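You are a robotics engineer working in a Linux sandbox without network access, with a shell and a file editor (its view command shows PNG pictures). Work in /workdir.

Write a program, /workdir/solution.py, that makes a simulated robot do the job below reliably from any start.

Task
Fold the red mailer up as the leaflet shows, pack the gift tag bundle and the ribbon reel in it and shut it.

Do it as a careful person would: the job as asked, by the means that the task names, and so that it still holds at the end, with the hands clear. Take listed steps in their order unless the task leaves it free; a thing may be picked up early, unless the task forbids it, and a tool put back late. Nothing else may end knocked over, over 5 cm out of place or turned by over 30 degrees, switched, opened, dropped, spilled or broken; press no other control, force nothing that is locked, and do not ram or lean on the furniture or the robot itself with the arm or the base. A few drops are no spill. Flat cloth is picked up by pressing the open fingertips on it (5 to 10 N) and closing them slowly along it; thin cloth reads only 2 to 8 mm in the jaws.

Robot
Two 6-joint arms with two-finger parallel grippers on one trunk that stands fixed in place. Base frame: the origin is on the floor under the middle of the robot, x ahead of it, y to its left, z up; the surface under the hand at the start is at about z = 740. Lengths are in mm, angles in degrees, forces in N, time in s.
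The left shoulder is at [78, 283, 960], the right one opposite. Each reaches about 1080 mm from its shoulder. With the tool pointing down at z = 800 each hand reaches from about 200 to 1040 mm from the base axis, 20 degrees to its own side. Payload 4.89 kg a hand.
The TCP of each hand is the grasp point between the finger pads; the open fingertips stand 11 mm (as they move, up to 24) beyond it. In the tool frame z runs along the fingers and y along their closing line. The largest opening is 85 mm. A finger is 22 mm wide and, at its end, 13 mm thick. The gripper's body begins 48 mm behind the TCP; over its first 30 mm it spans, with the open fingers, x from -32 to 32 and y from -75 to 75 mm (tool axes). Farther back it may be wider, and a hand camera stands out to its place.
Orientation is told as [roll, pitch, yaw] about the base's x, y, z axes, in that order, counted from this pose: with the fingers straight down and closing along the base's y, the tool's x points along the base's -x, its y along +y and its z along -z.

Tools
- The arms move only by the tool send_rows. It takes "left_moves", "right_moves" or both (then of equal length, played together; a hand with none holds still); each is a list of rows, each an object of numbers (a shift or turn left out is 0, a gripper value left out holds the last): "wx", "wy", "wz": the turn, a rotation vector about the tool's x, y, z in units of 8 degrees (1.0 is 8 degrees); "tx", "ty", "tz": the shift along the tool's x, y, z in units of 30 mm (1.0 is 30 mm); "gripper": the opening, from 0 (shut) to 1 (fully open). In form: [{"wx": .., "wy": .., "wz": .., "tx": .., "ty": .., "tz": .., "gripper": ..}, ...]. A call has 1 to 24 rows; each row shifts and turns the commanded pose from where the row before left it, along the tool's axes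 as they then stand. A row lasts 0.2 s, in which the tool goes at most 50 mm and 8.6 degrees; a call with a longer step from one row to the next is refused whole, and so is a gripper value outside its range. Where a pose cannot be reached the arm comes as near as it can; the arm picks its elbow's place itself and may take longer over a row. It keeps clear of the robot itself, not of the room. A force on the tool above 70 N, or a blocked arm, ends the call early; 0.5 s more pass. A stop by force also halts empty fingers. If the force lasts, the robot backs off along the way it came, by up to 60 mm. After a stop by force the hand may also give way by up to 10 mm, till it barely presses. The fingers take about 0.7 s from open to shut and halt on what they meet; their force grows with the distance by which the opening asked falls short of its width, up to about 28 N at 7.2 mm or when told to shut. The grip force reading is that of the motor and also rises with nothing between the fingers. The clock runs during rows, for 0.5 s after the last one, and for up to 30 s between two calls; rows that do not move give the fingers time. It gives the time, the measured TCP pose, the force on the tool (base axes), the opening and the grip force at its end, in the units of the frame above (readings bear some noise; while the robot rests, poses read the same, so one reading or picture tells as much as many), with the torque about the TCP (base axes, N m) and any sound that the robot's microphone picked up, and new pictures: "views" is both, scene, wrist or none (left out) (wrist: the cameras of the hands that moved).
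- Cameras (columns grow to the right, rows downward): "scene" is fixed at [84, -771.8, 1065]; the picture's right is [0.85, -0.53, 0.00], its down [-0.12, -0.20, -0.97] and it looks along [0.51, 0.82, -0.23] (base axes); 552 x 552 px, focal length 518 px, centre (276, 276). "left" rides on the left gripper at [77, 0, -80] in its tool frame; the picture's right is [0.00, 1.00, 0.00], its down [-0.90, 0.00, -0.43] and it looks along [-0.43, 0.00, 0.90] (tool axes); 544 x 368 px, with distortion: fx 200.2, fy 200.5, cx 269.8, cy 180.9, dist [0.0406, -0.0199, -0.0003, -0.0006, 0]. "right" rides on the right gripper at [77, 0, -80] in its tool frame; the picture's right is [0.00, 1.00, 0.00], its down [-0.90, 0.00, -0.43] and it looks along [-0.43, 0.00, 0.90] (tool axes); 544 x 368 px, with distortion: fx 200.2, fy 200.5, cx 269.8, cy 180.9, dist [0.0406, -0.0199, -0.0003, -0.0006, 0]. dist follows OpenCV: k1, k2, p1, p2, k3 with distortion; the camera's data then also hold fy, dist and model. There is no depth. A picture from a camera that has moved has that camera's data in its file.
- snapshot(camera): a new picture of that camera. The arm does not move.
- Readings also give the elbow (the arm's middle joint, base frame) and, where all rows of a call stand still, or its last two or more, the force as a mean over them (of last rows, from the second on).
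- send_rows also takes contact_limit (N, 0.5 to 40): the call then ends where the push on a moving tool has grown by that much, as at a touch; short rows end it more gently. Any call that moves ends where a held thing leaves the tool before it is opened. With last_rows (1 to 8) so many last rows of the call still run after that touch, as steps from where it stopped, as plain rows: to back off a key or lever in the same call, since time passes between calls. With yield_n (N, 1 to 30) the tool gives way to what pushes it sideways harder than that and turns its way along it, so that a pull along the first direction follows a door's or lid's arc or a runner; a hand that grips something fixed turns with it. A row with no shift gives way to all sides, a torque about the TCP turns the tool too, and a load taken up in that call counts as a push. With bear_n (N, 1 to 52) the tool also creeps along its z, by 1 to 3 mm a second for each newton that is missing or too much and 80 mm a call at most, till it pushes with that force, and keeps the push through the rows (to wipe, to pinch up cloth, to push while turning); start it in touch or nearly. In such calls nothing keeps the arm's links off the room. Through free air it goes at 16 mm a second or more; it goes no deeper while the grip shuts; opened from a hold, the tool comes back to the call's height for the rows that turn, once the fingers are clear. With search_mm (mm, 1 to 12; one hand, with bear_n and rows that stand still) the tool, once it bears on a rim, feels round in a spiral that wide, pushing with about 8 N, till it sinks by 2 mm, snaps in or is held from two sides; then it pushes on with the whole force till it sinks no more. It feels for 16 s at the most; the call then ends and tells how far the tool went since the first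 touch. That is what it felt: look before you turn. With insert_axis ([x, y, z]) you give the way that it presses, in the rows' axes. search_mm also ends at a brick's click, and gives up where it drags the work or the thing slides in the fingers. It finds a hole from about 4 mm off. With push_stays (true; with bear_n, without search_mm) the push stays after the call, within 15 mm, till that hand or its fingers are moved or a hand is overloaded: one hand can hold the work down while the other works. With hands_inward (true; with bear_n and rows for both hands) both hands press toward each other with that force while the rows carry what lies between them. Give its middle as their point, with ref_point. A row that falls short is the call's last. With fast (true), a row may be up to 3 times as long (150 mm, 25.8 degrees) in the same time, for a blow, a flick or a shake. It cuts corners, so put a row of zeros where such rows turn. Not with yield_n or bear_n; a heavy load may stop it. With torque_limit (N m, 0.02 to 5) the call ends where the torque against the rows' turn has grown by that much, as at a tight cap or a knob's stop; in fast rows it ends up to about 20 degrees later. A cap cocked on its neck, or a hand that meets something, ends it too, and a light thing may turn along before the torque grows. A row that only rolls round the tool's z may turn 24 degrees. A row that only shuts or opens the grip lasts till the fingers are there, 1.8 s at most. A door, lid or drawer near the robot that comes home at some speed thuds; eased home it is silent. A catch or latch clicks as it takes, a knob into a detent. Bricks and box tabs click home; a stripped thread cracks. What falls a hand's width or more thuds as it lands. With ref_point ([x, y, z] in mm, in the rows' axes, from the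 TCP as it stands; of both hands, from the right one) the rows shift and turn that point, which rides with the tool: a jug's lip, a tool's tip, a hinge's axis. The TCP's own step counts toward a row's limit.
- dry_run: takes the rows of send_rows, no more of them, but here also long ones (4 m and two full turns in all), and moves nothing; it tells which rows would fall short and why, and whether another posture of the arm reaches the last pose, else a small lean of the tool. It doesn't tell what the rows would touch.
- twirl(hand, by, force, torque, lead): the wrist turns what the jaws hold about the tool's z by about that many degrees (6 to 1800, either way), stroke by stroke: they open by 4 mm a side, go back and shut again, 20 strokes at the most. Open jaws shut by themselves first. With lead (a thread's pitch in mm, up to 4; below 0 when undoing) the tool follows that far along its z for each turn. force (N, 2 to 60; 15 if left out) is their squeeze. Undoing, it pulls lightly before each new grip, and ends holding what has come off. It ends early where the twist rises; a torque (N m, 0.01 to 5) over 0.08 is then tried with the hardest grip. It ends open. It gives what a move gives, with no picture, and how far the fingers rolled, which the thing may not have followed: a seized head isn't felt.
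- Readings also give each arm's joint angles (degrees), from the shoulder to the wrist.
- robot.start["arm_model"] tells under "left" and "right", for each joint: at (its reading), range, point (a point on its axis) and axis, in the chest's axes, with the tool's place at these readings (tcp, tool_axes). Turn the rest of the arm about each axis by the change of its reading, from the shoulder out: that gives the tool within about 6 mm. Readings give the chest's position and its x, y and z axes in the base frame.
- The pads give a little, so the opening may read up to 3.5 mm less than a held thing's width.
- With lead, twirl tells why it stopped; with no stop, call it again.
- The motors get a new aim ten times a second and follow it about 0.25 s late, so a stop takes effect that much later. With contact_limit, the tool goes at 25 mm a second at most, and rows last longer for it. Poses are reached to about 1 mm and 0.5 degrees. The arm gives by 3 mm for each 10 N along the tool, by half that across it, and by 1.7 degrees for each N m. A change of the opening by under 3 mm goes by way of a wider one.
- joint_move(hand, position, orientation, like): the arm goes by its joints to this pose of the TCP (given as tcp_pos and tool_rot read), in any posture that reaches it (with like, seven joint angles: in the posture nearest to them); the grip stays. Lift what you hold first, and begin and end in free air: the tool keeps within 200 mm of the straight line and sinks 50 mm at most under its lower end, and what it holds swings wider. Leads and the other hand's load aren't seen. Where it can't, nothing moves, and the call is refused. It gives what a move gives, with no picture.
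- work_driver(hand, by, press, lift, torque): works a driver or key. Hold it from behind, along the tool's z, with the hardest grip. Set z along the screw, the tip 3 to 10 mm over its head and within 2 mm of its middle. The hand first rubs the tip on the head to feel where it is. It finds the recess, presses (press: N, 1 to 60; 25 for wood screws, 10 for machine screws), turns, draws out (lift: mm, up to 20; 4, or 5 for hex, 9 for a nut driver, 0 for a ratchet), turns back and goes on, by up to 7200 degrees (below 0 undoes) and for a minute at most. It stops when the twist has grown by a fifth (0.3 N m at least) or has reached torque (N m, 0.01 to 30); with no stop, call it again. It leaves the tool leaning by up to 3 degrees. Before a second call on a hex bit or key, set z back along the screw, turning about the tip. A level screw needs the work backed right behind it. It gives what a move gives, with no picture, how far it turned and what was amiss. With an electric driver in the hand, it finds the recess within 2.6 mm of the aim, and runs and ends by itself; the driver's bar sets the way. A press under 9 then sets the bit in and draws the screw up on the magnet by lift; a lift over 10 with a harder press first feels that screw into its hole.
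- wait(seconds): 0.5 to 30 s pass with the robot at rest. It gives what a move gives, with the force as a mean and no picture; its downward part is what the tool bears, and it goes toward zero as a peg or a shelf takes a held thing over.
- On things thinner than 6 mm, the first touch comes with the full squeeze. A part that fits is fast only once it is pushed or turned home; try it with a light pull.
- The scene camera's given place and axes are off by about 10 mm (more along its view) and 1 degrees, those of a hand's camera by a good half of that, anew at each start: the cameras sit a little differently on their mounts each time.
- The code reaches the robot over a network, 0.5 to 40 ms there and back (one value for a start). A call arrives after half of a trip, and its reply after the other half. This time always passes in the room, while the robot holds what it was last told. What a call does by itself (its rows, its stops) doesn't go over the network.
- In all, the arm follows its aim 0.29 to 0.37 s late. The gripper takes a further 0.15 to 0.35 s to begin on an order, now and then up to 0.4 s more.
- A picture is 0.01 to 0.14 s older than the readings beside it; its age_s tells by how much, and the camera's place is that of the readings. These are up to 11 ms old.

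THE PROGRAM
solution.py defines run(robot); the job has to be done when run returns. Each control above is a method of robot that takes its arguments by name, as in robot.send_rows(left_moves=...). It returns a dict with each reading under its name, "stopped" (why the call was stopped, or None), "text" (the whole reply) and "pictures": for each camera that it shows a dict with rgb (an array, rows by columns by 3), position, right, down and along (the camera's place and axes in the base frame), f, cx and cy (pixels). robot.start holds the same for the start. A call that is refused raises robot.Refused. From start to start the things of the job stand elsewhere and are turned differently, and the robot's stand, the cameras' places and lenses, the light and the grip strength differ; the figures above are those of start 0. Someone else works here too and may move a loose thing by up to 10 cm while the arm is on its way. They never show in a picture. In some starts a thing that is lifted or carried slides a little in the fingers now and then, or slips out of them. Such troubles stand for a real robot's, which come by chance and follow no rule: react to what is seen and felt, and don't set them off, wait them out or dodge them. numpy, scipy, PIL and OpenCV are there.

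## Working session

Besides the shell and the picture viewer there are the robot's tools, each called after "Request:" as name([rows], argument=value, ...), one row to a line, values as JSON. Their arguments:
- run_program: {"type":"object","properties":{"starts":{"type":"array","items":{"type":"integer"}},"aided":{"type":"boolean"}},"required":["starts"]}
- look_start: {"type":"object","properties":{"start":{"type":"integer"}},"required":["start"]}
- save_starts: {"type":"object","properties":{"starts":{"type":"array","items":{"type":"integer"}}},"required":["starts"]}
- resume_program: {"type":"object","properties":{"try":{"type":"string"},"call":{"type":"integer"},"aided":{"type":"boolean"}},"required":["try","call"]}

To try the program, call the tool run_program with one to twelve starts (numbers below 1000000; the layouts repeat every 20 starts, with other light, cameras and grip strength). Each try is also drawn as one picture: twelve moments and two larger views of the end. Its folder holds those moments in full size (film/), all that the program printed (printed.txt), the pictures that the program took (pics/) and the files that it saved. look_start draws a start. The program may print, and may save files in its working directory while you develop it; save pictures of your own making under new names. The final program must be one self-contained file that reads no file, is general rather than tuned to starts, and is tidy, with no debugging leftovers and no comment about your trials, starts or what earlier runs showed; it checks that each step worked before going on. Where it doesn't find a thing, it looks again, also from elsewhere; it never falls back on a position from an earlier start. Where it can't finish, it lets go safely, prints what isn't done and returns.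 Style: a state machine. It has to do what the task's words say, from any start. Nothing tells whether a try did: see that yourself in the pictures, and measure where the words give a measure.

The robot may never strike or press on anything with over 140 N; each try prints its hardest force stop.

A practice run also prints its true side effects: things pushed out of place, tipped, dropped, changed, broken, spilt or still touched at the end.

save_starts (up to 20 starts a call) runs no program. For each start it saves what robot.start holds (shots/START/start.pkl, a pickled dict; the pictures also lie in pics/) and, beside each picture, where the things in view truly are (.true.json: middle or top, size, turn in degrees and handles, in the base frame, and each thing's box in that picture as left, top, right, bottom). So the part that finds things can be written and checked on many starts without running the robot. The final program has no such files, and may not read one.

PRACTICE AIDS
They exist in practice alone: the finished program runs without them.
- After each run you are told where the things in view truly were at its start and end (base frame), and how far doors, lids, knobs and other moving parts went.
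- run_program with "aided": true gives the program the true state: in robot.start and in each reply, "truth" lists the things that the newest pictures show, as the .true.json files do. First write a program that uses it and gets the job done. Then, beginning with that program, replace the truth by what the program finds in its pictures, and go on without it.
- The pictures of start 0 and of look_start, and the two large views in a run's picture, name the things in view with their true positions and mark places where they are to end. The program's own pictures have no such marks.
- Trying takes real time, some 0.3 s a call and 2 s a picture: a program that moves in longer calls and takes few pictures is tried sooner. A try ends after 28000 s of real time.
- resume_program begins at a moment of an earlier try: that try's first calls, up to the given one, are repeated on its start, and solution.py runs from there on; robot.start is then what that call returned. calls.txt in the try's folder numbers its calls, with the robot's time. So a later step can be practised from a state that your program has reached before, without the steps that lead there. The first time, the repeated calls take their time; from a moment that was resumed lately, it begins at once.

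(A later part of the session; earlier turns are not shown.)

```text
truly, at the end (base frame, mm): red mailer right wall top middle [465.0, -74.0, 798.0], turned to 85.7 degrees (shut 90.0, open 0.0); red mailer left wall top middle [474.0, 84.0, 798.0], turned to 86.5 degrees (shut 90.0, open 0.0); red mailer right lid wing middle [465.0, -65.0, 775.0], turned to 95.0 degrees (shut 90.0, open 0.0); red mailer right outer wall middle [464.0, -76.0, 770.0], turned to 89.5 degrees (shut 90.0, open 0.0); red mailer right inner wall middle [465.0, -71.0, 771.0], turned to 93.5 degrees (shut 90.0, open 0.0); red mailer lid middle [469.0, 5.0, 796.0], turned to 91.2 degrees (shut 90.0, open 0.0); red mailer left lid wing middle [473.0, 76.0, 775.0], turned to 93.6 degrees (shut 90.0, open 0.0); red mailer left outer wall middle [474.0, 86.0, 770.0], turned to 89.5 degrees (shut 90.0, open 0.0); red mailer left inner wall middle [474.0, 81.0, 771.0], turned to 92.8 degrees (shut 90.0, open 0.0); red mailer left front ear middle [443.0, 85.0, 769.0], turned to 89.5 degrees (shut 90.0, open 0.0); red mailer back wall middle [520.0, 2.0, 770.0], turned to 91.1 degrees (shut 90.0, open 0.0); red mailer tuck flap middle [420.0, 8.0, 768.0], turned to 88.2 degrees (shut 90.0, open 0.0); red mailer front wall middle [416.0, 8.0, 769.0], turned to 85.8 degrees (shut 90.0, open 0.0); mailer leaflet middle [888.0, 18.0, 873.0], turned -77.0 degrees
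truly, parts that move: red mailer left front ear turns from 90 (shut) to 0 (open) degrees: -0 at the start, -14.8 to 157.3 on the way, 89.5 at the end; red mailer front wall turns from 90 (shut) to 0 (open) degrees: 0 at the start, 0 to 145.9 on the way, 85.8 at the end; red mailer right lid wing turns from 90 (shut) to 0 (open) degrees: 0 at the start, 0 to 161.4 on the way, 95 at the end; red mailer left outer wall turns from 90 (shut) to 0 (open) degrees: -0 at the start, -0.7 to 90.6 on the way, 89.5 at the end; red mailer left wall top turns from 90 (shut) to 0 (open) degrees: -0 at the start, -1 to 88.2 on the way, 86.5 at the end; red mailer left inner wall turns from 90 (shut) to 0 (open) degrees: -0 at the start, -0 to 156 on the way, 92.8 at the end; red mailer right back ear turns from 90 (shut) to 0 (open) degrees: 0 at the start, -14.2 to 149 on the way, 89.5 at the end; red mailer right front ear turns from 90 (shut) to 0 (open) degrees: -0 at the start, -14.8 to 158.9 on the way, 89.4 at the end
The mailer is packed and shut.

start 114: the program ran to its end; ended at 910 s after 381 calls; force stops 0; side effects: none; picture: runs/063_start114/film.png
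truly, at the start (base frame, mm): red mailer middle [536.0, 14.0, 741.0], turned -55.0 degrees; gift tag bundle middle [715.0, 289.0, 748.0], turned 138.0 degrees; red mailer inside top [540.0, 16.0, 742.0], turned -55.0 degrees; ribbon reel middle [641.0, -270.0, 749.0], turned -10.0 degrees; red mailer left lid wing middle [612.0, 182.0, 741.0], turned to 0.0 degrees (shut 90.0, open 0.0); red mailer left back ear middle [542.0, 141.0, 741.0], turned to 0.0 degrees (shut 90.0, open 0.0); red mailer left inner wall middle [438.0, 153.0, 741.0], turned to -0.0 degrees (shut 90.0, open 0.0); red mailer left wall top middle [456.0, 129.0, 741.0], turned to -0.0 degrees (shut 90.0, open 0.0); red mailer lid middle [665.0, 105.0, 741.0], turned to -0.0 degrees (shut 90.0, open 0.0); red mailer left outer wall middle [473.0, 103.0, 741.0], turned to -0.0 degrees (shut 90.0, open 0.0); red mailer tuck flap middle [727.0, 148.0, 741.0], turned to -0.0 degrees (shut 90.0, open 0.0); red mailer back wall middle [601.0, 60.0, 741.0], turned to -0.0 degrees (shut 90.0, open 0.0); red mailer right front ear middle [531.0, -113.0, 741.0], turned to -0.0 degrees (shut 90.0, open 0.0); red mailer right inner wall middle [635.0, -125.0, 741.0], turned to -0.0 degrees (shut 90.0, open 0.0); red mailer right wall top middle [617.0, -101.0, 741.0], turned to -0.0 degrees (shut 90.0, open 0.0); red mailer right outer wall middle [600.0, -75.0, 741.0], turned to -0.0 degrees (shut 90.0, open 0.0)
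truly, at the end (base frame, mm): red mailer right wall top middle [400.0, -75.0, 798.0], turned to 86.2 degrees (shut 90.0, open 0.0); red mailer left wall top middle [413.0, 82.0, 798.0], turned to 86.0 degrees (shut 90.0, open 0.0); red mailer right lid wing middle [400.0, -67.0, 775.0], turned to 93.0 degrees (shut 90.0, open 0.0); red mailer right outer wall middle [400.0, -77.0, 770.0], turned to 89.5 degrees (shut 90.0, open 0.0); red mailer right inner wall middle [400.0, -72.0, 771.0], turned to 93.1 degrees (shut 90.0, open 0.0); red mailer right front ear middle [369.0, -72.0, 769.0], turned to 89.4 degrees (shut 90.0, open 0.0); red mailer lid middle [407.0, 4.0, 796.0], turned to 91.0 degrees (shut 90.0, open 0.0); red mailer left lid wing middle [412.0, 75.0, 775.0], turned to 93.7 degrees (shut 90.0, open 0.0); red mailer left outer wall middle [414.0, 84.0, 770.0], turned to 89.5 degrees (shut 90.0, open 0.0); red mailer left inner wall middle [413.0, 79.0, 771.0], turned to 93.3 degrees (shut 90.0, open 0.0); red mailer left front ear middle [383.0, 85.0, 769.0], turned to 89.8 degrees (shut 90.0, open 0.0); red mailer back wall middle [457.0, 0.0, 770.0], turned to 91.3 degrees (shut 90.0, open 0.0); red mailer tuck flap middle [357.0, 8.0, 768.0], turned to 88.5 degrees (shut 90.0, open 0.0); red mailer front wall middle [354.0, 8.0, 769.0], turned to 85.7 degrees (shut 90.0, open 0.0)
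truly, parts that move: red mailer left lid wing turns from 90 (shut) to 0 (open) degrees: 0 at the start, 0 to 159.4 on the way, 93.7 at the end; red mailer left back ear turns from 90 (shut) to 0 (open) degrees: 0 at the start, -14.8 to 143.9 on the way, 89.5 at the end; red mailer left inner wall turns from 90 (shut) to 0 (open) degrees: -0 at the start, -0 to 156 on the way, 93.3 at the end; red mailer left wall top turns from 90 (shut) to 0 (open) degrees: -0 at the start, -1.1 to 88.1 on the way, 86 at the end; red mailer lid turns from 90 (shut) to 0 (open) degrees: -0 at the start, -27.8 to 91 on the way, 91 at the end; red mailer left outer wall turns from 90 (shut) to 0 (open) degrees: -0 at the start, -1.6 to 90.5 on the way, 89.5 at the end; red mailer tuck flap turns from 90 (shut) to 0 (open) degrees: -0 at the start, -0 to 98.3 on the way, 88.5 at the end; red mailer back wall turns from 90 (shut) to 0 (open) degrees: -0 at the start, -0.1 to 104.2 on the way, 91.3 at the end
lower_lid: the mailer has been moved
The mailer is packed and shut.

start 115: the program ran to its end; ended at 856 s after 373 calls; force stops 0; side effects: none; picture: runs/063_start115/film.png
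truly, at the start (base frame, mm): red mailer middle [592.0, 114.0, 741.0], turned -73.0 degrees; gift tag bundle middle [399.0, 152.0, 748.0], turned 99.0 degrees; red mailer inside top [595.0, 116.0, 742.0], turned -73.0 degrees; ribbon reel middle [552.0, -259.0, 749.0], turned -157.0 degrees; mailer leaflet middle [862.0, -136.0, 873.0], turned -102.0 degrees; red mailer right inner wall middle [641.0, -49.0, 741.0], turned to 0.0 degrees (shut 90.0, open 0.0); red mailer right wall top middle [632.0, -20.0, 741.0], turned to 0.0 degrees (shut 90.0, open 0.0); red mailer left lid wing middle [717.0, 250.0, 741.0], turned to 0.0 degrees (shut 90.0, open 0.0); red mailer right outer wall middle [623.0, 10.0, 741.0], turned to 0.0 degrees (shut 90.0, open 0.0); red mailer left back ear middle [637.0, 233.0, 741.0], turned to 0.0 degrees (shut 90.0, open 0.0); red mailer right front ear middle [546.0, -4.0, 741.0], turned to -0.0 degrees (shut 90.0, open 0.0); red mailer left inner wall middle [542.0, 278.0, 741.0], turned to 0.0 degrees (shut 90.0, open 0.0); red mailer right back ear middle [695.0, 41.0, 741.0], turned to 0.0 degrees (shut 90.0, open 0.0); red mailer left wall top middle [551.0, 249.0, 741.0], turned to 0.0 degrees (shut 90.0, open 0.0); red mailer left outer wall middle [560.0, 219.0, 741.0], turned to -0.0 degrees (shut 90.0, open 0.0); red mailer lid middle [743.0, 160.0, 741.0], turned to 0.0 degrees (shut 90.0, open 0.0)
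truly, at the end (base frame, mm): red mailer right wall top middle [455.0, -81.0, 798.0], turned to 84.0 degrees (shut 90.0, open 0.0); red mailer right lid wing middle [455.0, -75.0, 775.0], turned to 90.9 degrees (shut 90.0, open 0.0); red mailer left wall top middle [461.0, 76.0, 798.0], turned to 86.7 degrees (shut 90.0, open 0.0); red mailer right outer wall middle [455.0, -84.0, 770.0], turned to 89.5 degrees (shut 90.0, open 0.0); red mailer right inner wall middle [455.0, -78.0, 771.0], turned to 95.2 degrees (shut 90.0, open 0.0); red mailer lid middle [458.0, -3.0, 796.0], turned to 91.0 degrees (shut 90.0, open 0.0); red mailer left lid wing middle [460.0, 68.0, 775.0], turned to 95.1 degrees (shut 90.0, open 0.0); red mailer left outer wall middle [461.0, 78.0, 770.0], turned to 89.5 degrees (shut 90.0, open 0.0); red mailer left inner wall middle [461.0, 73.0, 771.0], turned to 92.6 degrees (shut 90.0, open 0.0); red mailer tuck flap middle [409.0, -1.0, 768.0], turned to 88.5 degrees (shut 90.0, open 0.0); red mailer front wall middle [405.0, -1.0, 769.0], turned to 86.0 degrees (shut 90.0, open 0.0); red mailer back wall middle [508.0, -4.0, 770.0], turned to 91.3 degrees (shut 90.0, open 0.0); red mailer left front ear middle [430.0, 77.0, 769.0], turned to 89.5 degrees (shut 90.0, open 0.0); mailer leaflet middle [863.0, -136.0, 873.0], turned -102.0 degrees
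truly, parts that move: red mailer right inner wall turns from 90 (shut) to 0 (open) degrees: 0 at the start, 0 to 155.8 on the way, 95.2 at the end; red mailer right wall top turns from 90 (shut) to 0 (open) degrees: 0 at the start, 0 to 87.8 on the way, 84 at the end; red mailer left lid wing turns from 90 (shut) to 0 (open) degrees: 0 at the start, 0 to 161.7 on the way, 95.1 at the end; red mailer right outer wall turns from 90 (shut) to 0 (open) degrees: 0 at the start, -0.5 to 90.4 on the way, 89.5 at the end; red mailer left back ear turns from 90 (shut) to 0 (open) degrees: 0 at the start, -11.9 to 141 on the way, 89.5 at the end; red mailer right front ear turns from 90 (shut) to 0 (open) degrees: -0 at the start, -16.5 to 158 on the way, 89.4 at the end; red mailer left inner wall turns from 90 (shut) to 0 (open) degrees: 0 at the start, 0 to 155.8 on the way, 92.6 at the end; red mailer right back ear turns from 90 (shut) to 0 (open) degrees: 0 at the start, -11.9 to 150 on the way, 89.5 at the end
The mailer is packed and shut.

start 116: the program ran to its end; ended at 903 s after 384 calls; force stops 0; side effects: none; picture: runs/063_start116/film.png
truly, at the start (base frame, mm): red mailer middle [563.0, -152.0, 741.0], turned -59.0 degrees; gift tag bundle middle [638.0, 242.0, 748.0], turned -118.0 degrees; red mailer inside top [567.0, -150.0, 742.0], turned -59.0 degrees; ribbon reel middle [517.0, -448.0, 749.0], turned -131.0 degrees; red mailer left lid wing middle [650.0, 11.0, 741.0], turned to 0.0 degrees (shut 90.0, open 0.0); red mailer right inner wall middle [652.0, -297.0, 741.0], turned to -0.0 degrees (shut 90.0, open 0.0); red mailer left back ear middle [578.0, -25.0, 741.0], turned to 0.0 degrees (shut 90.0, open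 0.0); red mailer right wall top middle [636.0, -272.0, 741.0], turned to -0.0 degrees (shut 90.0, open 0.0); red mailer right front ear middle [549.0, -278.0, 741.0], turned to -0.0 degrees (shut 90.0, open 0.0); red mailer right outer wall middle [620.0, -245.0, 741.0], turned to -0.0 degrees (shut 90.0, open 0.0); red mailer left inner wall middle [475.0, -6.0, 741.0], turned to -0.0 degrees (shut 90.0, open 0.0); red mailer left wall top middle [490.0, -32.0, 741.0], turned to -0.0 degrees (shut 90.0, open 0.0); red mailer tuck flap middle [762.0, -31.0, 741.0], turned to -0.0 degrees (shut 90.0, open 0.0); red mailer lid middle [698.0, -70.0, 741.0], turned to -0.0 degrees (shut 90.0, open 0.0); red mailer left outer wall middle [506.0, -58.0, 741.0], turned to -0.0 degrees (shut 90.0, open 0.0); red mailer right back ear middle [682.0, -197.0, 741.0], turned to 0.0 degrees (shut 90.0, open 0.0)
truly, at the end (base frame, mm): red mailer right wall top middle [571.0, -74.0, 798.0], turned to 86.2 degrees (shut 90.0, open 0.0); red mailer left wall top middle [578.0, 83.0, 798.0], turned to 86.5 degrees (shut 90.0, open 0.0); red mailer right lid wing middle [571.0, -66.0, 775.0], turned to 94.8 degrees (shut 90.0, open 0.0); red mailer right outer wall middle [571.0, -76.0, 770.0], turned to 89.5 degrees (shut 90.0, open 0.0); red mailer right inner wall middle [572.0, -71.0, 771.0], turned to 93.1 degrees (shut 90.0, open 0.0); red mailer right front ear middle [541.0, -73.0, 769.0], turned to 89.4 degrees (shut 90.0, open 0.0); red mailer lid middle [575.0, 5.0, 796.0], turned to 90.8 degrees (shut 90.0, open 0.0); red mailer left lid wing middle [577.0, 75.0, 775.0], turned to 95.1 degrees (shut 90.0, open 0.0); red mailer left outer wall middle [578.0, 86.0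, 770.0], turned to 89.5 degrees (shut 90.0, open 0.0); red mailer left inner wall middle [578.0, 81.0, 771.0], turned to 92.8 degrees (shut 90.0, open 0.0); red mailer left front ear middle [547.0, 84.0, 769.0], turned to 89.8 degrees (shut 90.0, open 0.0); red mailer back wall middle [625.0, 3.0, 770.0], turned to 91.3 degrees (shut 90.0, open 0.0); red mailer tuck flap middle [525.0, 7.0, 769.0], turned to 88.7 degrees (shut 90.0, open 0.0); red mailer front wall middle [522.0, 7.0, 769.0], turned to 85.8 degrees (shut 90.0, open 0.0); mailer leaflet middle [1007.0, 34.0, 873.0], turned -89.0 degrees
truly, parts that move: red mailer left lid wing turns from 90 (shut) to 0 (open) degrees: 0 at the start, 0 to 161.8 on the way, 95.1 at the end; red mailer right inner wall turns from 90 (shut) to 0 (open) degrees: -0 at the start, -0 to 156.1 on the way, 93.1 at the end; red mailer left back ear turns from 90 (shut) to 0 (open) degrees: 0 at the start, -15 to 155.6 on the way, 89.5 at the end; red mailer right wall top turns from 90 (shut) to 0 (open) degrees: -0 at the start, -0 to 88.6 on the way, 86.2 at the end; red mailer right front ear turns from 90 (shut) to 0 (open) degrees: -0 at the start, -13.4 to 157.7 on the way, 89.4 at the end; red mailer right outer wall turns from 90 (shut) to 0 (open) degrees: -0 at the start, -0 to 90.4 on the way, 89.5 at the end; red mailer left inner wall turns from 90 (shut) to 0 (open) degrees: -0 at the start, -0 to 155.9 on the way, 92.8 at the end; red mailer left wall top turns from 90 (shut) to 0 (open) degrees: -0 at the start, -1.1 to 88.1 on the way, 86.5 at the end
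pack reel: the ribbon reel is not in the box
pack reel: the ribbon reel is not in the box
The mailer is packed and shut.

start 117: the program ran to its end; ended at 843 s after 360 calls; force stops 0; side effects: none; picture: runs/063_start117/film.png
truly, at the start (base frame, mm): red mailer middle [630.0, -1.0, 741.0], turned -81.0 degrees; gift tag bundle middle [768.0, 221.0, 748.0], turned 45.0 degrees; red mailer inside top [634.0, 0.0, 742.0], turned -81.0 degrees; ribbon reel middle [583.0, -248.0, 749.0], turned 157.0 degrees; red mailer right inner wall middle [655.0, -170.0, 741.0], turned to -0.0 degrees (shut 90.0, open 0.0); snow card middle [708.0, -590.0, 796.0], turned -90.0 degrees; village card middle [660.0, -590.0, 796.0], turned -90.0 degrees; red mailer left inner wall middle [604.0, 167.0, 741.0], turned to -0.0 degrees (shut 90.0, open 0.0); red mailer right wall top middle [651.0, -140.0, 741.0], turned to -0.0 degrees (shut 90.0, open 0.0); red mailer left wall top middle [608.0, 138.0, 741.0], turned to -0.0 degrees (shut 90.0, open 0.0); mountain card middle [756.0, -590.0, 796.0], turned -90.0 degrees; red mailer left outer wall middle [613.0, 107.0, 741.0], turned to -0.0 degrees (shut 90.0, open 0.0); red mailer left back ear middle [691.0, 110.0, 741.0], turned to 0.0 degrees (shut 90.0, open 0.0); backing card middle [804.0, -590.0, 796.0], turned -90.0 degrees; red mailer right outer wall middle [646.0, -109.0, 741.0], turned to -0.0 degrees (shut 90.0, open 0.0); red mailer left front ear middle [537.0, 87.0, 741.0], turned to -0.0 degrees (shut 90.0, open 0.0)
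truly, at the end (base frame, mm): red mailer right wall top middle [561.0, -75.0, 798.0], turned to 86.1 degrees (shut 90.0, open 0.0); red mailer left wall top middle [570.0, 83.0, 798.0], turned to 86.2 degrees (shut 90.0, open 0.0); red mailer right lid wing middle [561.0, -66.0, 775.0], turned to 95.5 degrees (shut 90.0, open 0.0); red mailer right outer wall middle [561.0, -77.0, 770.0], turned to 89.5 degrees (shut 90.0, open 0.0); red mailer right inner wall middle [561.0, -72.0, 771.0], turned to 93.2 degrees (shut 90.0, open 0.0); red mailer lid middle [565.0, 4.0, 796.0], turned to 91.0 degrees (shut 90.0, open 0.0); red mailer left lid wing middle [569.0, 74.0, 775.0], turned to 95.8 degrees (shut 90.0, open 0.0); red mailer left outer wall middle [570.0, 85.0, 770.0], turned to 89.5 degrees (shut 90.0, open 0.0); red mailer left inner wall middle [569.0, 80.0, 771.0], turned to 93.1 degrees (shut 90.0, open 0.0); red mailer left front ear middle [539.0, 84.0, 769.0], turned to 89.7 degrees (shut 90.0, open 0.0); red mailer back wall middle [615.0, 1.0, 770.0], turned to 91.3 degrees (shut 90.0, open 0.0); red mailer tuck flap middle [516.0, 7.0, 768.0], turned to 88.5 degrees (shut 90.0, open 0.0); red mailer front wall middle [512.0, 7.0, 769.0], turned to 85.9 degrees (shut 90.0, open 0.0); mailer leaflet middle [1013.0, 26.0, 873.0], turned -91.0 degrees
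truly, parts that move: red mailer right inner wall turns from 90 (shut) to 0 (open) degrees: -0 at the start, -0 to 155.9 on the way, 93.2 at the end; red mailer left inner wall turns from 90 (shut) to 0 (open) degrees: -0 at the start, -0 to 155.9 on the way, 93.1 at the end; red mailer right wall top turns from 90 (shut) to 0 (open) degrees: -0 at the start, -0.2 to 88.4 on the way, 86.1 at the end; red mailer left wall top turns from 90 (shut) to 0 (open) degrees: -0 at the start, -1 to 88 on the way, 86.2 at the end; red mailer left outer wall turns from 90 (shut) to 0 (open) degrees: -0 at the start, -2.3 to 90.5 on the way, 89.5 at the end; red mailer left back ear turns from 90 (shut) to 0 (open) degrees: 0 at the start, -17.4 to 152 on the way, 89.5 at the end; red mailer right outer wall turns from 90 (shut) to 0 (open) degrees: -0 at the start, -0 to 90.4 on the way, 89.5 at the end; red mailer left front ear turns from 90 (shut) to 0 (open) degrees: -0 at the start, -10.6 to 156.3 on the way, 89.7 at the end
The mailer is packed and shut.

start 118: the program ran to its end; ended at 790 s after 333 calls; force stops 0; side effects: none; picture: runs/063_start118/film.png
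truly, at the start (base frame, mm): red mailer middle [515.0, 26.0, 741.0], turned -136.0 degrees; gift tag bundle middle [422.0, 458.0, 748.0], turned -63.0 degrees; red mailer inside top [518.0, 23.0, 742.0], turned -136.0 degrees; ribbon reel middle [567.0, -308.0, 749.0], turned 93.0 degrees; red mailer tuck flap middle [678.0, -141.0, 741.0], turned to -0.0 degrees (shut 90.0, open 0.0); mailer leaflet middle [824.0, 229.0, 873.0], turned -90.0 degrees; red mailer right lid wing middle [559.0, -154.0, 741.0], turned to 0.0 degrees (shut 90.0, open 0.0); red mailer lid middle [625.0, -87.0, 741.0], turned to -0.0 degrees (shut 90.0, open 0.0); red mailer back wall middle [571.0, -31.0, 741.0], turned to -0.0 degrees (shut 90.0, open 0.0); red mailer right back ear middle [497.0, -100.0, 741.0], turned to 0.0 degrees (shut 90.0, open 0.0); red mailer left lid wing middle [693.0, -23.0, 741.0], turned to 0.0 degrees (shut 90.0, open 0.0); red mailer left inner wall middle [637.0, 145.0, 741.0], turned to -0.0 degrees (shut 90.0, open 0.0); red mailer left back ear middle [641.0, 40.0, 741.0], turned to 0.0 degrees (shut 90.0, open 0.0); red mailer left front ear middle [533.0, 152.0, 741.0], turned to -0.0 degrees (shut 90.0, open 0.0); red mailer right outer wall middle [437.0, -51.0, 741.0], turned to -0.0 degrees (shut 90.0, open 0.0); red mailer left wall top middle [615.0, 124.0, 741.0], turned to -0.0 degrees (shut 90.0, open 0.0)
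truly, at the end (base frame, mm): red mailer right wall top middle [456.0, -77.0, 798.0], turned to 86.4 degrees (shut 90.0, open 0.0); red mailer left wall top middle [454.0, 80.0, 798.0], turned to 86.9 degrees (shut 90.0, open 0.0); red mailer right lid wing middle [456.0, -68.0, 775.0], turned to 97.7 degrees (shut 90.0, open 0.0); red mailer right outer wall middle [456.0, -79.0, 770.0], turned to 89.5 degrees (shut 90.0, open 0.0); red mailer right inner wall middle [456.0, -74.0, 771.0], turned to 92.8 degrees (shut 90.0, open 0.0); red mailer lid middle [455.0, 2.0, 796.0], turned to 91.5 degrees (shut 90.0, open 0.0); red mailer left lid wing middle [454.0, 73.0, 775.0], turned to 94.3 degrees (shut 90.0, open 0.0); red mailer left outer wall middle [454.0, 83.0, 770.0], turned to 89.5 degrees (shut 90.0, open 0.0); red mailer left inner wall middle [454.0, 77.0, 770.0], turned to 92.4 degrees (shut 90.0, open 0.0); red mailer left front ear middle [423.0, 80.0, 769.0], turned to 89.8 degrees (shut 90.0, open 0.0); red mailer back wall middle [505.0, 2.0, 770.0], turned to 90.9 degrees (shut 90.0, open 0.0); red mailer tuck flap middle [405.0, 1.0, 769.0], turned to 88.0 degrees (shut 90.0, open 0.0); red mailer front wall middle [401.0, 1.0, 769.0], turned to 85.5 degrees (shut 90.0, open 0.0); mailer leaflet middle [824.0, 229.0, 873.0], turned -90.0 degrees
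truly, parts that move: red mailer tuck flap turns from 90 (shut) to 0 (open) degrees: -0 at the start, -0 to 99.6 on the way, 88 at the end; red mailer right lid wing turns from 90 (shut) to 0 (open) degrees: 0 at the start, 0 to 166.8 on the way, 97.7 at the end; red mailer lid turns from 90 (shut) to 0 (open) degrees: -0 at the start, -30.4 to 91.5 on the way, 91.5 at the end; red mailer back wall turns from 90 (shut) to 0 (open) degrees: -0 at the start, -0.1 to 107.1 on the way, 90.9 at the end; red mailer right back ear turns from 90 (shut) to 0 (open) degrees: 0 at the start, -17.5 to 151.4 on the way, 89.5 at the end; red mailer left lid wing turns from 90 (shut) to 0 (open) degrees: 0 at the start, 0 to 160.7 on the way, 94.3 at the end; red mailer left inner wall turns from 90 (shut) to 0 (open) degrees: -0 at the start, -0 to 155.8 on the way, 92.4 at the end; red mailer left back ear turns from 90 (shut) to 0 (open) degrees: 0 at the start, -17.5 to 148.6 on the way, 89.5 at the end
The mailer is packed and shut.

start 119: the program ran to its end; ended at 816 s after 342 calls; force stops 0; side effects: none; picture: runs/063_start119/film.png
truly, at the start (base frame, mm): red mailer middle [547.0, 45.0, 741.0], turned 152.0 degrees; gift tag bundle middle [497.0, 334.0, 748.0], turned -139.0 degrees; red mailer inside top [545.0, 41.0, 742.0], turned 152.0 degrees; ribbon reel middle [624.0, -136.0, 749.0], turned -169.0 degrees; red mailer left lid wing middle [555.0, -140.0, 741.0], turned to 0.0 degrees (shut 90.0, open 0.0); red mailer front wall middle [584.0, 115.0, 741.0], turned to 0.0 degrees (shut 90.0, open 0.0); red mailer right front ear middle [495.0, 161.0, 741.0], turned to -0.0 degrees (shut 90.0, open 0.0); red mailer left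 back ear middle [600.0, -71.0, 741.0], turned to 0.0 degrees (shut 90.0, open 0.0); red mailer tuck flap middle [438.0, -161.0, 741.0], turned to -0.0 degrees (shut 90.0, open 0.0); red mailer left front ear middle [673.0, 66.0, 741.0], turned to -0.0 degrees (shut 90.0, open 0.0); red mailer lid middle [473.0, -95.0, 741.0], turned to -0.0 degrees (shut 90.0, open 0.0); red mailer back wall middle [510.0, -26.0, 741.0], turned to -0.0 degrees (shut 90.0, open 0.0); red mailer left wall top middle [671.0, -21.0, 741.0], turned to -0.0 degrees (shut 90.0, open 0.0); red mailer left outer wall middle [644.0, -7.0, 741.0], turned to -0.0 degrees (shut 90.0, open 0.0); red mailer left inner wall middle [698.0, -35.0, 741.0], turned to -0.0 degrees (shut 90.0, open 0.0); red mailer right outer wall middle [451.0, 96.0, 741.0], turned to -0.0 degrees (shut 90.0, open 0.0)
truly, at the end (base frame, mm): red mailer right wall top middle [486.0, -79.0, 798.0], turned to 86.2 degrees (shut 90.0, open 0.0); red mailer left wall top middle [486.0, 79.0, 798.0], turned to 87.0 degrees (shut 90.0, open 0.0); red mailer right lid wing middle [486.0, -71.0, 775.0], turned to 94.7 degrees (shut 90.0, open 0.0); red mailer right outer wall middle [486.0, -81.0, 770.0], turned to 89.5 degrees (shut 90.0, open 0.0); red mailer right inner wall middle [486.0, -76.0, 771.0], turned to 93.1 degrees (shut 90.0, open 0.0); red mailer right front ear middle [455.0, -79.0, 769.0], turned to 89.4 degrees (shut 90.0, open 0.0); red mailer lid middle [486.0, 0.0, 796.0], turned to 91.0 degrees (shut 90.0, open 0.0); red mailer left lid wing middle [486.0, 71.0, 775.0], turned to 93.9 degrees (shut 90.0, open 0.0); red mailer left outer wall middle [486.0, 81.0, 770.0], turned to 89.5 degrees (shut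 90.0, open 0.0); red mailer left inner wall middle [486.0, 76.0, 770.0], turned to 92.3 degrees (shut 90.0, open 0.0); red mailer left front ear middle [455.0, 78.0, 769.0], turned to 89.5 degrees (shut 90.0, open 0.0); red mailer back wall middle [536.0, 0.0, 770.0], turned to 91.3 degrees (shut 90.0, open 0.0); red mailer tuck flap middle [437.0, 0.0, 769.0], turned to 88.5 degrees (shut 90.0, open 0.0); red mailer front wall middle [433.0, 0.0, 769.0], turned to 85.9 degrees (shut 90.0, open 0.0); mailer leaflet middle [894.0, -2.0, 873.0], turned -98.0 degrees
truly, parts that move: red mailer left lid wing turns from 90 (shut) to 0 (open) degrees: 0 at the start, 0 to 159.7 on the way, 93.9 at the end; red mailer front wall turns from 90 (shut) to 0 (open) degrees: 0 at the start, 0 to 145.7 on the way, 85.9 at the end; red mailer right front ear turns from 90 (shut) to 0 (open) degrees: -0 at the start, -14.8 to 156.4 on the way, 89.4 at the end; red mailer left back ear turns from 90 (shut) to 0 (open) degrees: 0 at the start, -13.5 to 149.6 on the way, 89.5 at the end; red mailer tuck flap turns from 90 (shut) to 0 (open) degrees: -0 at the start, -0 to 100.1 on the way, 88.5 at the end; red mailer left front ear turns from 90 (shut) to 0 (open) degrees: -0 at the start, -14.8 to 159.3 on the way, 89.5 at the end; red mailer lid turns from 90 (shut) to 0 (open) degrees: -0 at the start, -29.5 to 91 on the way, 91 at the end; red mailer back wall turns from 90 (shut) to 0 (open) degrees: -0 at the start, -0.1 to 106.2 on the way, 91.3 at the end
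The mailer is packed and shut.
```

```bash
cd /workdir; ./S 063_start114 2000; ./S 063_start116 2000; ./S 063_start111 2000; ./L 063_start114 300 365
```

```text
--- runs/063_start114
survey@0 fold_front@12 place@30 raise_wing@42 fold_back@57 fold_ears_r@81 fold_ears_l@100 roll_side_r@119 roll_side_r@165 roll_side_l@190 pack reel@231 pack bundle@258 fold_wing_r@276 fold_wing_l@293 crease_flap@309 lower_lid@324 !! lower_lid: the mailer has been moved recover@330 lower_lid@345 tuck_flap@356 press_lid@363 !! The mailer is packed and shut. TRUE LW=94 LBE=90 LI=93 LT=86 lid=91 LO=90 flap=88 back=92 RFE=89 RI=93 RT=86 RO=90 front=86 LFE=90 RBE=90 RW=93 

--- runs/063_start116
survey@0 clear_away bundle@12 fold_front@25 place@50 raise_wing@62 fold_back@77 fold_ears_r@101 fold_ears_l@120 roll_side_r@139 roll_side_l@187 pack reel@227 !! pack reel: the ribbon reel is not in the box recover@249 pack reel@261 !! pack reel: the ribbon reel is not in the box recover@265 pack reel@277 pack bundle@290 fold_wing_r@308 fold_wing_l@325 crease_flap@341 lower_lid@354 tuck_flap@360 press_lid@367 !! The mailer is packed and shut. TRUE LW=95 RI=93 LBE=90 RT=86 RFE=89 RO=90 LI=93 LT=86 flap=89 lid=91 LO=90 RBE=90 back=92 front=86 LFE=90 RW=95 

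--- runs/063_start111
survey@0 clear_away bundle@12 fold_front@25 place@42 raise_wing@54 fold_back@69 fold_ears_r@93 fold_ears_l@112 roll_side_r@131 roll_side_l@177 pack reel@219 !! pack reel: the arm was stopped: stopped in row 16 (right hand): the held thing left the tool; the commanded pose is now the measured one recover@228 pack reel@241 pack bundle@269 fold_wing_r@288 fold_wing_l@305 crease_flap@321 lower_lid@334 tuck_flap@340 press_lid@347 !! The mailer is packed and shut. TRUE LI=92 LT=87 LO=90 LBE=90 LFE=90 LW=95 back=92 front=86 RO=90 RBE=90 RT=87 RFE=89 RI=92 lid=91 RW=94 flap=88 

#300 702s travel<sweep L(-105,92,118.2)o0 BUN[524, 12, 750, 178, 0] REEL[541, -45, 751, -12, 0]
#301 708s sweep<fold_wing L(-60,30,118.8)o0 F(-1.7,0.8,-0.5) LW=135
#302 709s sweep<fold_wing L(-46,39,119.1)o0 LW=159
#303 716s wait<sweep L(-46,39,119.1)o0 R(38,65,145.1)o2
#304 718s sweep<fold_wing L(-104,10,173.9)o0 F(1.2,-0.8,-0.1) LW=94
#305 720s grip<let_go R(39,65,146.5)o40
#306 721s let_go<fold_wing R(81,70,203.0)o40 F(1.7,-0.6,0.6)
#307 726s travel<inspect L(-124,77,245.2)o85 R(127,7,243.9)o85
   locate #309 moved 2.7 share 0.97 0.02 err(-0.3,-0.7,0.3) LFE:95/89 LBE:85/89
== crease_flap at call 309
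#310 730s travel<approach L(-99,-2,83.1)o55
   locate #312 moved 0.4 share 0.97 0.01 err(-0.4,-0.5,0.0) LFE:95/89 LBE:85/89
#313 733s approach<hold_box L(-87,-1,63.4)o55
#314 736s press<hold_box L(-87,1,54.6)o56 F(-0.3,-2.3,17.1)
#315 739s travel<crease_flap R(-4,67,173.6)o50 LBE=91 M[521, 0, 741, -94, 0]
#316 741s grip<shut_on_card R(-4,67,171.0)o2
#317 746s crease_flap R(-4,100,148.0)o2 F(-1.9,-1.1,3.3) LT=86 lid=-26 flap=94 M[522, -3, 741, -95, 0] BUN[526, 9, 750, 177, 0] REEL[542, -48, 751, -13, 0]
#318 747s crease_flap R(-4,101,145.9)o2 F(-3.4,-1.1,1.5) flap=98
#319 752s wait<crease_flap L(-91,-2,52.4)o57 F(-0.9,-0.3,21.7) R(-4,101,145.8)o2 F(-3.1,-0.3,2.3)
#320 755s crease_flap R(-3,87,162.0)o2 STOP:stopped in row 11 (left hand): the held thing left the tool; the commanded pose is now the measured one LBE=89 lid=-15 flap=54 M[521, -5, 741, -94, 0] REEL[
#321 757s press<crease_flap L(-93,-2,4.5)o56
#322 759s crease_flap R(-4,88,162.4)o2 F(1.5,1.1,2.9)
#323 760s grip<let_go R(-5,87,162.3)o30 lid=-13
#324 761s let_go<crease_flap R(-4,60,204.6)o30
== lower_lid at call 324
#325 765s travel<lower_lid R(7,122,120.6)o24
#326 771s lower_lid R(9,91,92.8)o24 lid=-8 M[408, 6, 742, -94, 5] BUN[412, 18, 751, 178, 5] REEL[428, -40, 754, -13, 5]
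#327 773s lower_lid R(9,91,92.9)o24
#328 777s lower_lid R(9,159,177.4)o24 lid=-10 M[408, 6, 741, -94, 0] BUN[412, 18, 750, 178, 0] REEL[429, -40, 751, -13, 0]
   locate #330 moved 104.5 share 0.98 0.00 err(-1.4,7.1,-0.2) back:89/83 lid:-14/-10 LFE:95/89 LBE:85/89
!! lower_lid: the mailer has been moved
== recover at call 330
#331 779s ease_off<withdraw L(-93,111,9.6)o69 STOP:stopped in row 4 (left hand): the held thing left the tool; the commanded pose is now the measured one
#332 780s ease_off<withdraw L(-91,112,16.5)o55
#333 782s withdraw<recover L(-93,112,20.3)o71
#334 785s withdraw<recover R(9,159,178.3)o40
#335 787s withdraw<recover L(-116,112,243.6)o71
#336 789s withdraw<recover R(9,158,243.3)o40
#337 793s travel<overview L(-188,69,329.7)o85 R(190,94,329.4)o85
#340 796s travel<overview L(-178,200,327.9)o85 R(159,224,329.4)o85
   locate #342 moved 7.9 share 0.99 0.00 err(-0.5,-0.8,-0.1) LFE:95/89 LBE:85/89
#343 802s travel<inspect L(-128,80,229.8)o85 R(125,9,227.2)o85
   locate #345 moved 1.3 share 0.98 0.00 err(-0.7,-0.3,-0.5) LFE:95/89 LBE:85/89
== lower_lid at call 345
#346 805s travel<approach L(-98,2,87.4)o55
   locate #348 moved 0.1 share 0.98 0.00 err(-0.8,0.0,-0.6) LFE:95/89 LBE:85/89
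#349 808s approach<hold_box L(-91,-1,60.8)o55
#350 810s press<hold_box L(-90,0,53.1)o57 F(-0.5,-1.6,17.6)
#351 814s travel<lower_lid R(11,122,120.9)o24
#352 819s lower_lid R(11,-18,91.7)o24 lid=66 back=91
#353 821s lower_lid R(11,-18,91.7)o24
#354 825s lower_lid R(12,50,177.6)o24 lid=37
   locate #356 moved 4.0 share 0.99 0.01 err(0.3,-1.8,-1.8) LFE:95/90 LBE:85/90
== tuck_flap at call 356
#357 830s travel<tuck_flap R(-0,-26,178.5)o38
#358 835s tuck_flap R(-3,-30,110.9)o38 F(1.8,-0.7,0.9) lid=51 flap=87
#359 841s tuck_flap R(-2,-41,62.6)o38 F(-0.3,1.5,0.7) lid=85 flap=94
#360 844s tuck_flap R(-2,-41,62.5)o38
#361 848s tuck_flap R(-3,-40,171.2)o38
   locate #363 moved 2.4 share 0.98 0.00 err(0.6,-1.4,-1.3) LFE:95/90 LBE:85/90
== press_lid at call 363
#364 853s travel<press_lid R(13,81,40.6)o25
#365 854s press_lid R(10,80,41.9)o25 STOP:stopped in row 3 (left hand): the held thing left the tool; the commanded pose is now the measured one M[408, 3, 741, -94, 0] BUN[412, 15, 750, 177, 0] REEL[4
```

```bash
cd /workdir && ./L 063_start116 227 290 | cut -c1-170; echo; ./L 063_start111 219 288 | cut -c1-190
```

```text
#228 547s travel<stand_aside L(-331,-11,180.2)o85
#229 550s travel<sight R(450,3,108.4)o85
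   find reel [ 515.5 -448.5] -90 err [-1.5 -0.5] False
#231 552s pick<put_in R(450,-45,47.7)o78 REEL[535, -496, 749, -131, 0]
   find reel None None err None None
#233 555s travel<sight R(449,6,112.4)o85
   find reel [ 536. -497.] -90 err [ 1. -1.] False
#235 557s pick<put_in R(496,-23,44.3)o78
   find reel [ 535. -498.] -90 err [ 0. -2.] False
#237 559s pick<put_in R(497,-24,12.0)o78
#238 561s grip<pick R(497,-23,5.1)o52
   locate #239 moved 1.1 share 0.96 0.00 err(1.2,0.3,0.4) lid:5/0
#240 566s travel<carry R(2,24,79.7)o52 REEL[590, -3, 824, -132, 0]
   locate #242 moved 0.8 share 0.99 0.00 err(1.9,-0.4,0.4) lid:5/0
#243 568s travel<carry R(5,19,75.2)o52 REEL[586, -6, 819, -132, 0]
#244 574s set_down<put_in R(5,22,7.3)o52 STOP REEL[588, -7, 751, -132, 0]
#245 576s set_down<put_in R(5,21,8.5)o58
#246 577s set_down<put_in R(6,22,89.5)o59
#247 580s travel<look_in_box R(1,39,244.4)o85
   locate #249 moved 0.9 share 0.98 0.01 err(1.2,-0.5,0.6) lid:5/0
   find reel None None err None None
!! pack reel: the ribbon reel is not in the box
== recover at call 249
#250 582s withdraw<recover L(-331,-11,180.3)o85
#251 584s withdraw<recover R(1,39,244.4)o85
#252 586s withdraw<recover L(-331,-11,245.0)o85
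#253 588s travel<overview L(-189,-81,328.8)o85 R(191,-74,333.1)o85
#256 591s travel<overview L(-169,46,331.3)o85 R(166,54,329.4)o85
   locate #258 moved 0.3 share 0.99 0.01 err(1.0,-0.4,0.6) lid:5/0
   find reel [588.  -7.] -90 err [0. 0.] False
   find bundle [636. 293.] -90 err [-2. -3.] 1
#259 598s travel<inspect L(-123,89,242.5)o85 R(127,1,242.7)o85
   locate #261 moved 1.2 share 0.98 0.01 err(0.1,-0.7,0.4) lid:5/0
== pack reel at call 261
#262 604s travel<stand_aside L(-331,-13,179.1)o85
#263 607s travel<look_in_box R(-0,39,244.2)o85
   locate #265 moved 1.1 share 0.99 0.01 err(1.0,0.0,0.5) lid:5/0
   find reel None None err None None
!! pack reel: the ribbon reel is not in the box
== recover at call 265
#266 609s withdraw<recover L(-330,-13,179.2)o85
#267 611s withdraw<recover R(-0,39,244.2)o85
#268 612s withdraw<recover L(-330,-13,246.2)o85
#269 615s travel<overview L(-190,-83,329.8)o85 R(191,-74,328.2)o85
#272 618s travel<overview L(-173,52,331.1)o85 R(168,55,329.7)o85
   locate #274 moved 0.1 share 0.99 0.01 err(1.0,-0.4,0.6) lid:5/0
   find reel [588.  -7.] -90 err [0. 0.] False
   find bundle [636. 293.] -90 err [-2. -3.] 1
#275 625s travel<inspect L(-118,87,244.7)o85 R(125,-1,244.4)o85
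   locate #277 moved 1.2 share 0.98 0.02 err(0.1,-0.5,0.3) lid:5/0
== pack reel at call 277
#278 631s travel<stand_aside L(-332,-11,179.5)o85
#279 634s travel<look_in_box R(3,40,244.4)o85
   locate #281 moved 1.4 share 0.98 0.01 err(1.1,-0.6,0.6) lid:5/0
   find reel [588.8  -8.1] -90 err [ 0.8 -1.1] False
#282 637s travel<stand_aside L(-330,-14,180.2)o85
#283 641s travel<push_reel R(87,-4,19.6)o0
#284 645s travel<push_reel L(-34,22,31.3)o0
#285 647s push_reel<pack L(-37,21,7.3)o0
#286 650s push_reel<pack L(0,21,89.6)o0 REEL[588, -40, 751, -136, 0]
#287 651s push_reel<pack R(161,-2,19.7)o0
#288 653s travel<look_in_box L(1,38,244.8)o85
   locate #290 moved 1.1 share 0.99 0.01 err(1.0,-0.4,0.4) lid:5/0
   find reel [587.5 -41.7] -90 err [-0.5 -1.7] False
== pack bundle at call 290

#220 524s travel<stand_aside L(-329,-8,180.6)o85
#221 527s travel<sight R(444,16,109.7)o85
   find reel [ 397. -441.] -90 err [1. 1.] False
#223 532s pick<put_in R(439,-38,45.4)o78
   find reel [ 397.5 -442. ] -90 err [1.5 0. ] False
#225 534s pick<put_in R(441,-37,13.5)o78
#226 536s grip<pick R(443,-38,6.3)o51
   locate #227 moved 0.4 share 0.96 0.00 err(0.1,-0.2,-0.1) RBE:95/89
#228 540s travel<carry R(275,-18,78.5)o42 F(0.7,-1.5,-0.7) STOP:stopped in row 16 (right hand): the held thing left the tool; the commanded pose is now the measured one REEL[406, -335, 749, 
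!! pack reel: the arm was stopped: stopped in row 16 (right hand): the held thing left the tool; the commanded pose is now the measured one
== recover at call 228
#229 542s withdraw<recover L(-329,-8,180.6)o85
#230 544s withdraw<recover R(276,-19,81.8)o58
#231 546s withdraw<recover L(-329,-8,244.4)o85
#232 548s withdraw<recover R(274,-25,244.9)o58
#233 550s travel<overview L(-188,67,329.5)o85 R(192,58,330.8)o85
#236 553s travel<overview L(-165,196,329.3)o85 R(173,190,329.9)o85
   locate #238 moved 0.7 share 0.98 0.00 err(-0.3,-0.1,0.1) RBE:95/89
   find reel [ 408. -334.] -90 err [2. 1.] False
   find bundle [648. 230.] -90 err [-2. -2.] 0
#239 560s travel<inspect L(-119,92,244.4)o85 R(125,-2,243.8)o85
   locate #241 moved 0.6 share 0.98 0.00 err(-0.5,0.2,-0.1) RBE:95/89
== pack reel at call 241
#242 566s travel<stand_aside L(-329,-8,179.0)o85
#243 569s travel<sight R(336,25,109.8)o85
   find reel [ 406.  -334.5] -90 err [0.  0.5] False
#245 574s pick<put_in R(333,-26,44.5)o78
   find reel [ 406.5 -334. ] -90 err [0.5 1. ] False
#247 576s pick<put_in R(333,-25,12.3)o78
#248 578s grip<pick R(335,-26,5.3)o52
   locate #249 moved 1.0 share 0.96 0.00 err(0.3,0.3,-0.2) RBE:95/89
#250 584s travel<carry R(2,-11,77.0)o52 F(0.0,1.3,-0.2) REEL[417, -1, 821, -132, 1]
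#251 585s travel<carry R(3,21,77.3)o52 REEL[449, -2, 821, -132, 1]
   locate #253 moved 0.9 share 0.99 0.00 err(0.5,0.7,0.2) RBE:95/89
#254 588s travel<carry R(4,22,75.7)o52 REEL[451, -2, 819, -132, 0]
#255 593s set_down<put_in R(4,23,7.1)o52 F(-0.7,0.5,1.5) STOP REEL[451, -3, 751, -132, 1]
#256 595s set_down<put_in R(4,22,8.2)o58
#257 597s set_down<put_in R(4,22,88.3)o58
#258 599s travel<look_in_box R(-0,40,245.9)o86
   locate #260 moved 0.7 share 0.98 0.00 err(0.1,0.6,0.3) RBE:95/89
   find reel [451.8  -2. ] -90 err [0.8 1. ] False
#261 602s travel<stand_aside L(-330,-8,180.6)o85
#262 606s travel<push_reel R(89,-3,19.8)o0 F(-0.9,0.8,0.4)
#263 611s travel<push_reel L(-40,24,29.9)o0
#264 612s push_reel<pack L(-39,25,6.8)o0
#265 615s push_reel<pack L(-3,24,89.5)o0 M[428, -1, 741, -90, 0] REEL[452, -40, 751, -133, 0]
#266 617s push_reel<pack R(158,-1,20.0)o0
#267 619s travel<look_in_box L(-3,39,245.3)o85
   locate #269 moved 2.4 share 0.99 0.00 err(-1.1,0.1,0.4) RBE:95/89
   find reel [452.1 -39. ] -90 err [0.1 1. ] False
== pack bundle at call 269
#270 624s travel<stand_aside R(327,-12,179.3)o85
#271 627s travel<sight L(-232,268,110.7)o85
   find bundle [649.  232.5] -90 err [-1.   0.5] 0
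#273 630s pick<put_in L(-233,204,41.7)o70
   find bundle [648. 233.] -90 err [-2.  1.] 0
#275 633s pick<put_in L(-234,204,8.5)o70
#276 634s grip<pick L(-234,204,2.8)o44 BUN[650, 233, 748, 0, 0]
   locate #277 moved 1.0 share 0.96 0.00 err(-0.8,-0.9,0.4) RBE:95/89
#278 639s travel<carry L(-13,-15,79.1)o44 BUN[431, 11, 824, 0, 0]
   locate #280 moved 0.8 share 0.98 0.00 err(-0.9,-0.2,0.3) RBE:95/89
#281 641s travel<carry L(-14,-16,75.2)o44 BUN[430, 13, 820, 0, 0]
#282 647s set_down<put_in L(-15,-17,6.0)o44 BUN[430, 14, 751, 0, 0]
#283 648s set_down<put_in L(-14,-16,5.1)o44 STOP
#284 649s set_down<put_in L(-8,-15,6.2)o50 M[427, 5, 741, -91, 0] BUN[431, 16, 750, 3, 0] REEL[451, -34, 751, -135, 0]
#285 651s set_down<put_in L(-8,-16,86.7)o50
#286 653s travel<look_in_box L(3,41,245.0)o85
   locate #288 moved 8.3 share 0.98 0.00 err(-1.0,0.1,-0.2) RBE:95/89
   find bundle [431.5  16.4] -86 err [0.5 0.4] 2
== fold_wing right at call 288
```

```bash
cd /workdir && for d in runs/063_* runs/061_*; do echo "$d: $(awk '/^== crease_flap/{f=1} f' $d/log.txt | grep -oE '(press|wait|ease_off)<[a-z_]+ L\([^)]*\)' | sed -E 's/<[a-z_]+ L//' | tr '\n' ' ') $(awk '/^== crease_flap/{f=1} f' $d/log.txt | grep -c 'left the tool')"; done; ./S2 063 | grep -E '^---'
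```

```text
runs/063_start107: press(-88,-1,53.9) wait(-89,-1,53.9) wait(-89,-2,53.4) wait(-89,-2,53.4) ease_off(-91,-3,56.1) ease_off(-89,-1,66.1)  1
runs/063_start109: press(-86,0,55.5) wait(-86,-0,55.4) wait(-86,-0,55.1) wait(-86,-0,55.1) ease_off(-87,-1,55.8) ease_off(-85,1,65.8)  1
runs/063_start110: press(-89,1,54.0) wait(-89,0,53.6) wait(-90,-1,52.3) wait(-90,-2,52.3) ease_off(-91,-2,53.3) ease_off(-90,-1,62.6)  1
runs/063_start111: press(-86,1,55.4) wait(-86,1,55.2) wait(-87,0,54.8) wait(-87,-0,54.8) ease_off(-88,-2,56.9) ease_off(-87,1,66.9)  1
runs/063_start112: press(-86,1,55.0) wait(-87,-1,54.8) wait(-88,-0,54.6) wait(-88,0,54.5) ease_off(-88,-1,59.6) ease_off(-88,-0,66.2)  1
runs/063_start113: press(-87,1,55.2) wait(-87,1,54.9) wait(-87,-1,54.5) wait(-87,-0,54.7) ease_off(-88,-1,58.1) ease_off(-88,2,65.8)  1
runs/063_start114: press(-87,1,54.6) wait(-91,-2,52.4) press(-93,-2,4.5) ease_off(-93,111,9.6) ease_off(-91,112,16.5) press(-90,0,53.1) press(-93,-1,5.6) wait(-92,3,1.7) wait(-93,3,1.7) ease_off(-94,-1,9.8)  3
runs/063_start115: press(-84,2,56.2) wait(-85,1,56.0) wait(-86,1,55.3) wait(-86,1,55.3) ease_off(-86,1,56.0) ease_off(-86,1,66.5)  1
runs/063_start116: press(-86,0,55.9) wait(-85,-1,55.8) wait(-85,-1,55.2) wait(-85,-1,55.2) ease_off(-86,-2,57.2) ease_off(-85,1,66.2)  1
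runs/063_start117: press(-87,1,55.0) wait(-88,0,54.7) wait(-89,-2,54.1) wait(-89,-1,54.1) ease_off(-89,0,54.7) ease_off(-89,-1,64.9)  1
runs/063_start118: press(-85,0,55.9) wait(-86,1,55.5) wait(-85,1,55.2) wait(-86,1,55.1) ease_off(-86,-1,57.5) ease_off(-85,2,66.8)  1
runs/063_start119: press(-87,0,55.0) wait(-88,-0,54.7) wait(-88,-1,54.2) wait(-88,-1,54.2) ease_off(-89,-1,55.0) ease_off(-87,-0,65.8)  1
runs/061_start64: press(-85,-1,55.8) wait(-86,-2,55.5) wait(-86,-2,55.1) wait(-86,-2,55.1) ease_off(-86,-1,56.0) ease_off(-86,-3,65.8)  1
runs/061_start68: press(-88,1,53.2) wait(-88,2,53.3) press(-93,1,4.4) wait(-93,1,4.4) wait(-93,1,4.4) ease_off(-94,1,4.6) ease_off(-93,2,15.5)  2
runs/061_start80: press(-87,1,55.1) wait(-87,1,55.0) wait(-88,1,54.6) wait(-88,1,54.6) ease_off(-88,-0,57.3) ease_off(-87,1,66.3)  1
runs/061_start85: press(-88,0,54.9) wait(-88,1,54.7) wait(-88,-1,54.3) wait(-88,-1,54.3) ease_off(-89,-1,54.9) ease_off(-88,-1,65.3)  1
runs/061_start87: press(-87,-0,55.0) wait(-87,-1,55.1) wait(-87,-1,54.4) wait(-87,-1,54.4) ease_off(-89,-1,58.1) ease_off(-87,-1,66.3)  1
runs/061_start91: press(-89,-1,53.7) wait(-90,1,53.2) press(-94,-8,4.5) wait(-93,-5,4.1) wait(-93,-5,4.1) ease_off(-93,-7,14.7)  1
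runs/061_start92: press(-85,1,55.7) wait(-86,0,55.5) wait(-86,1,54.9) wait(-86,1,54.7) ease_off(-87,-1,55.8) ease_off(-86,1,67.0)  1
runs/061_start95: press(-87,-0,54.7) wait(-88,1,54.7) wait(-88,-0,54.3) wait(-88,-0,54.3) ease_off(-88,1,54.9) ease_off(-89,1,65.3)  1
--- runs/063_start107 #368 900s repeats: roll_side right,
--- runs/063_start109 #352 828s repeats: 
--- runs/063_start110 #344 822s repeats: 
--- runs/063_start111 #364 865s repeats: pack reel,
--- runs/063_start112 #342 817s repeats: 
--- runs/063_start113 #340 834s repeats: 
--- runs/063_start114 #381 910s repeats: lower_lid,roll_side right,
--- runs/063_start115 #373 856s repeats: 
--- runs/063_start116 #384 902s repeats: pack reel,recover,
--- runs/063_start117 #360 843s repeats: 
--- runs/063_start118 #333 790s repeats: 
--- runs/063_start119 #342 816s repeats: 
```

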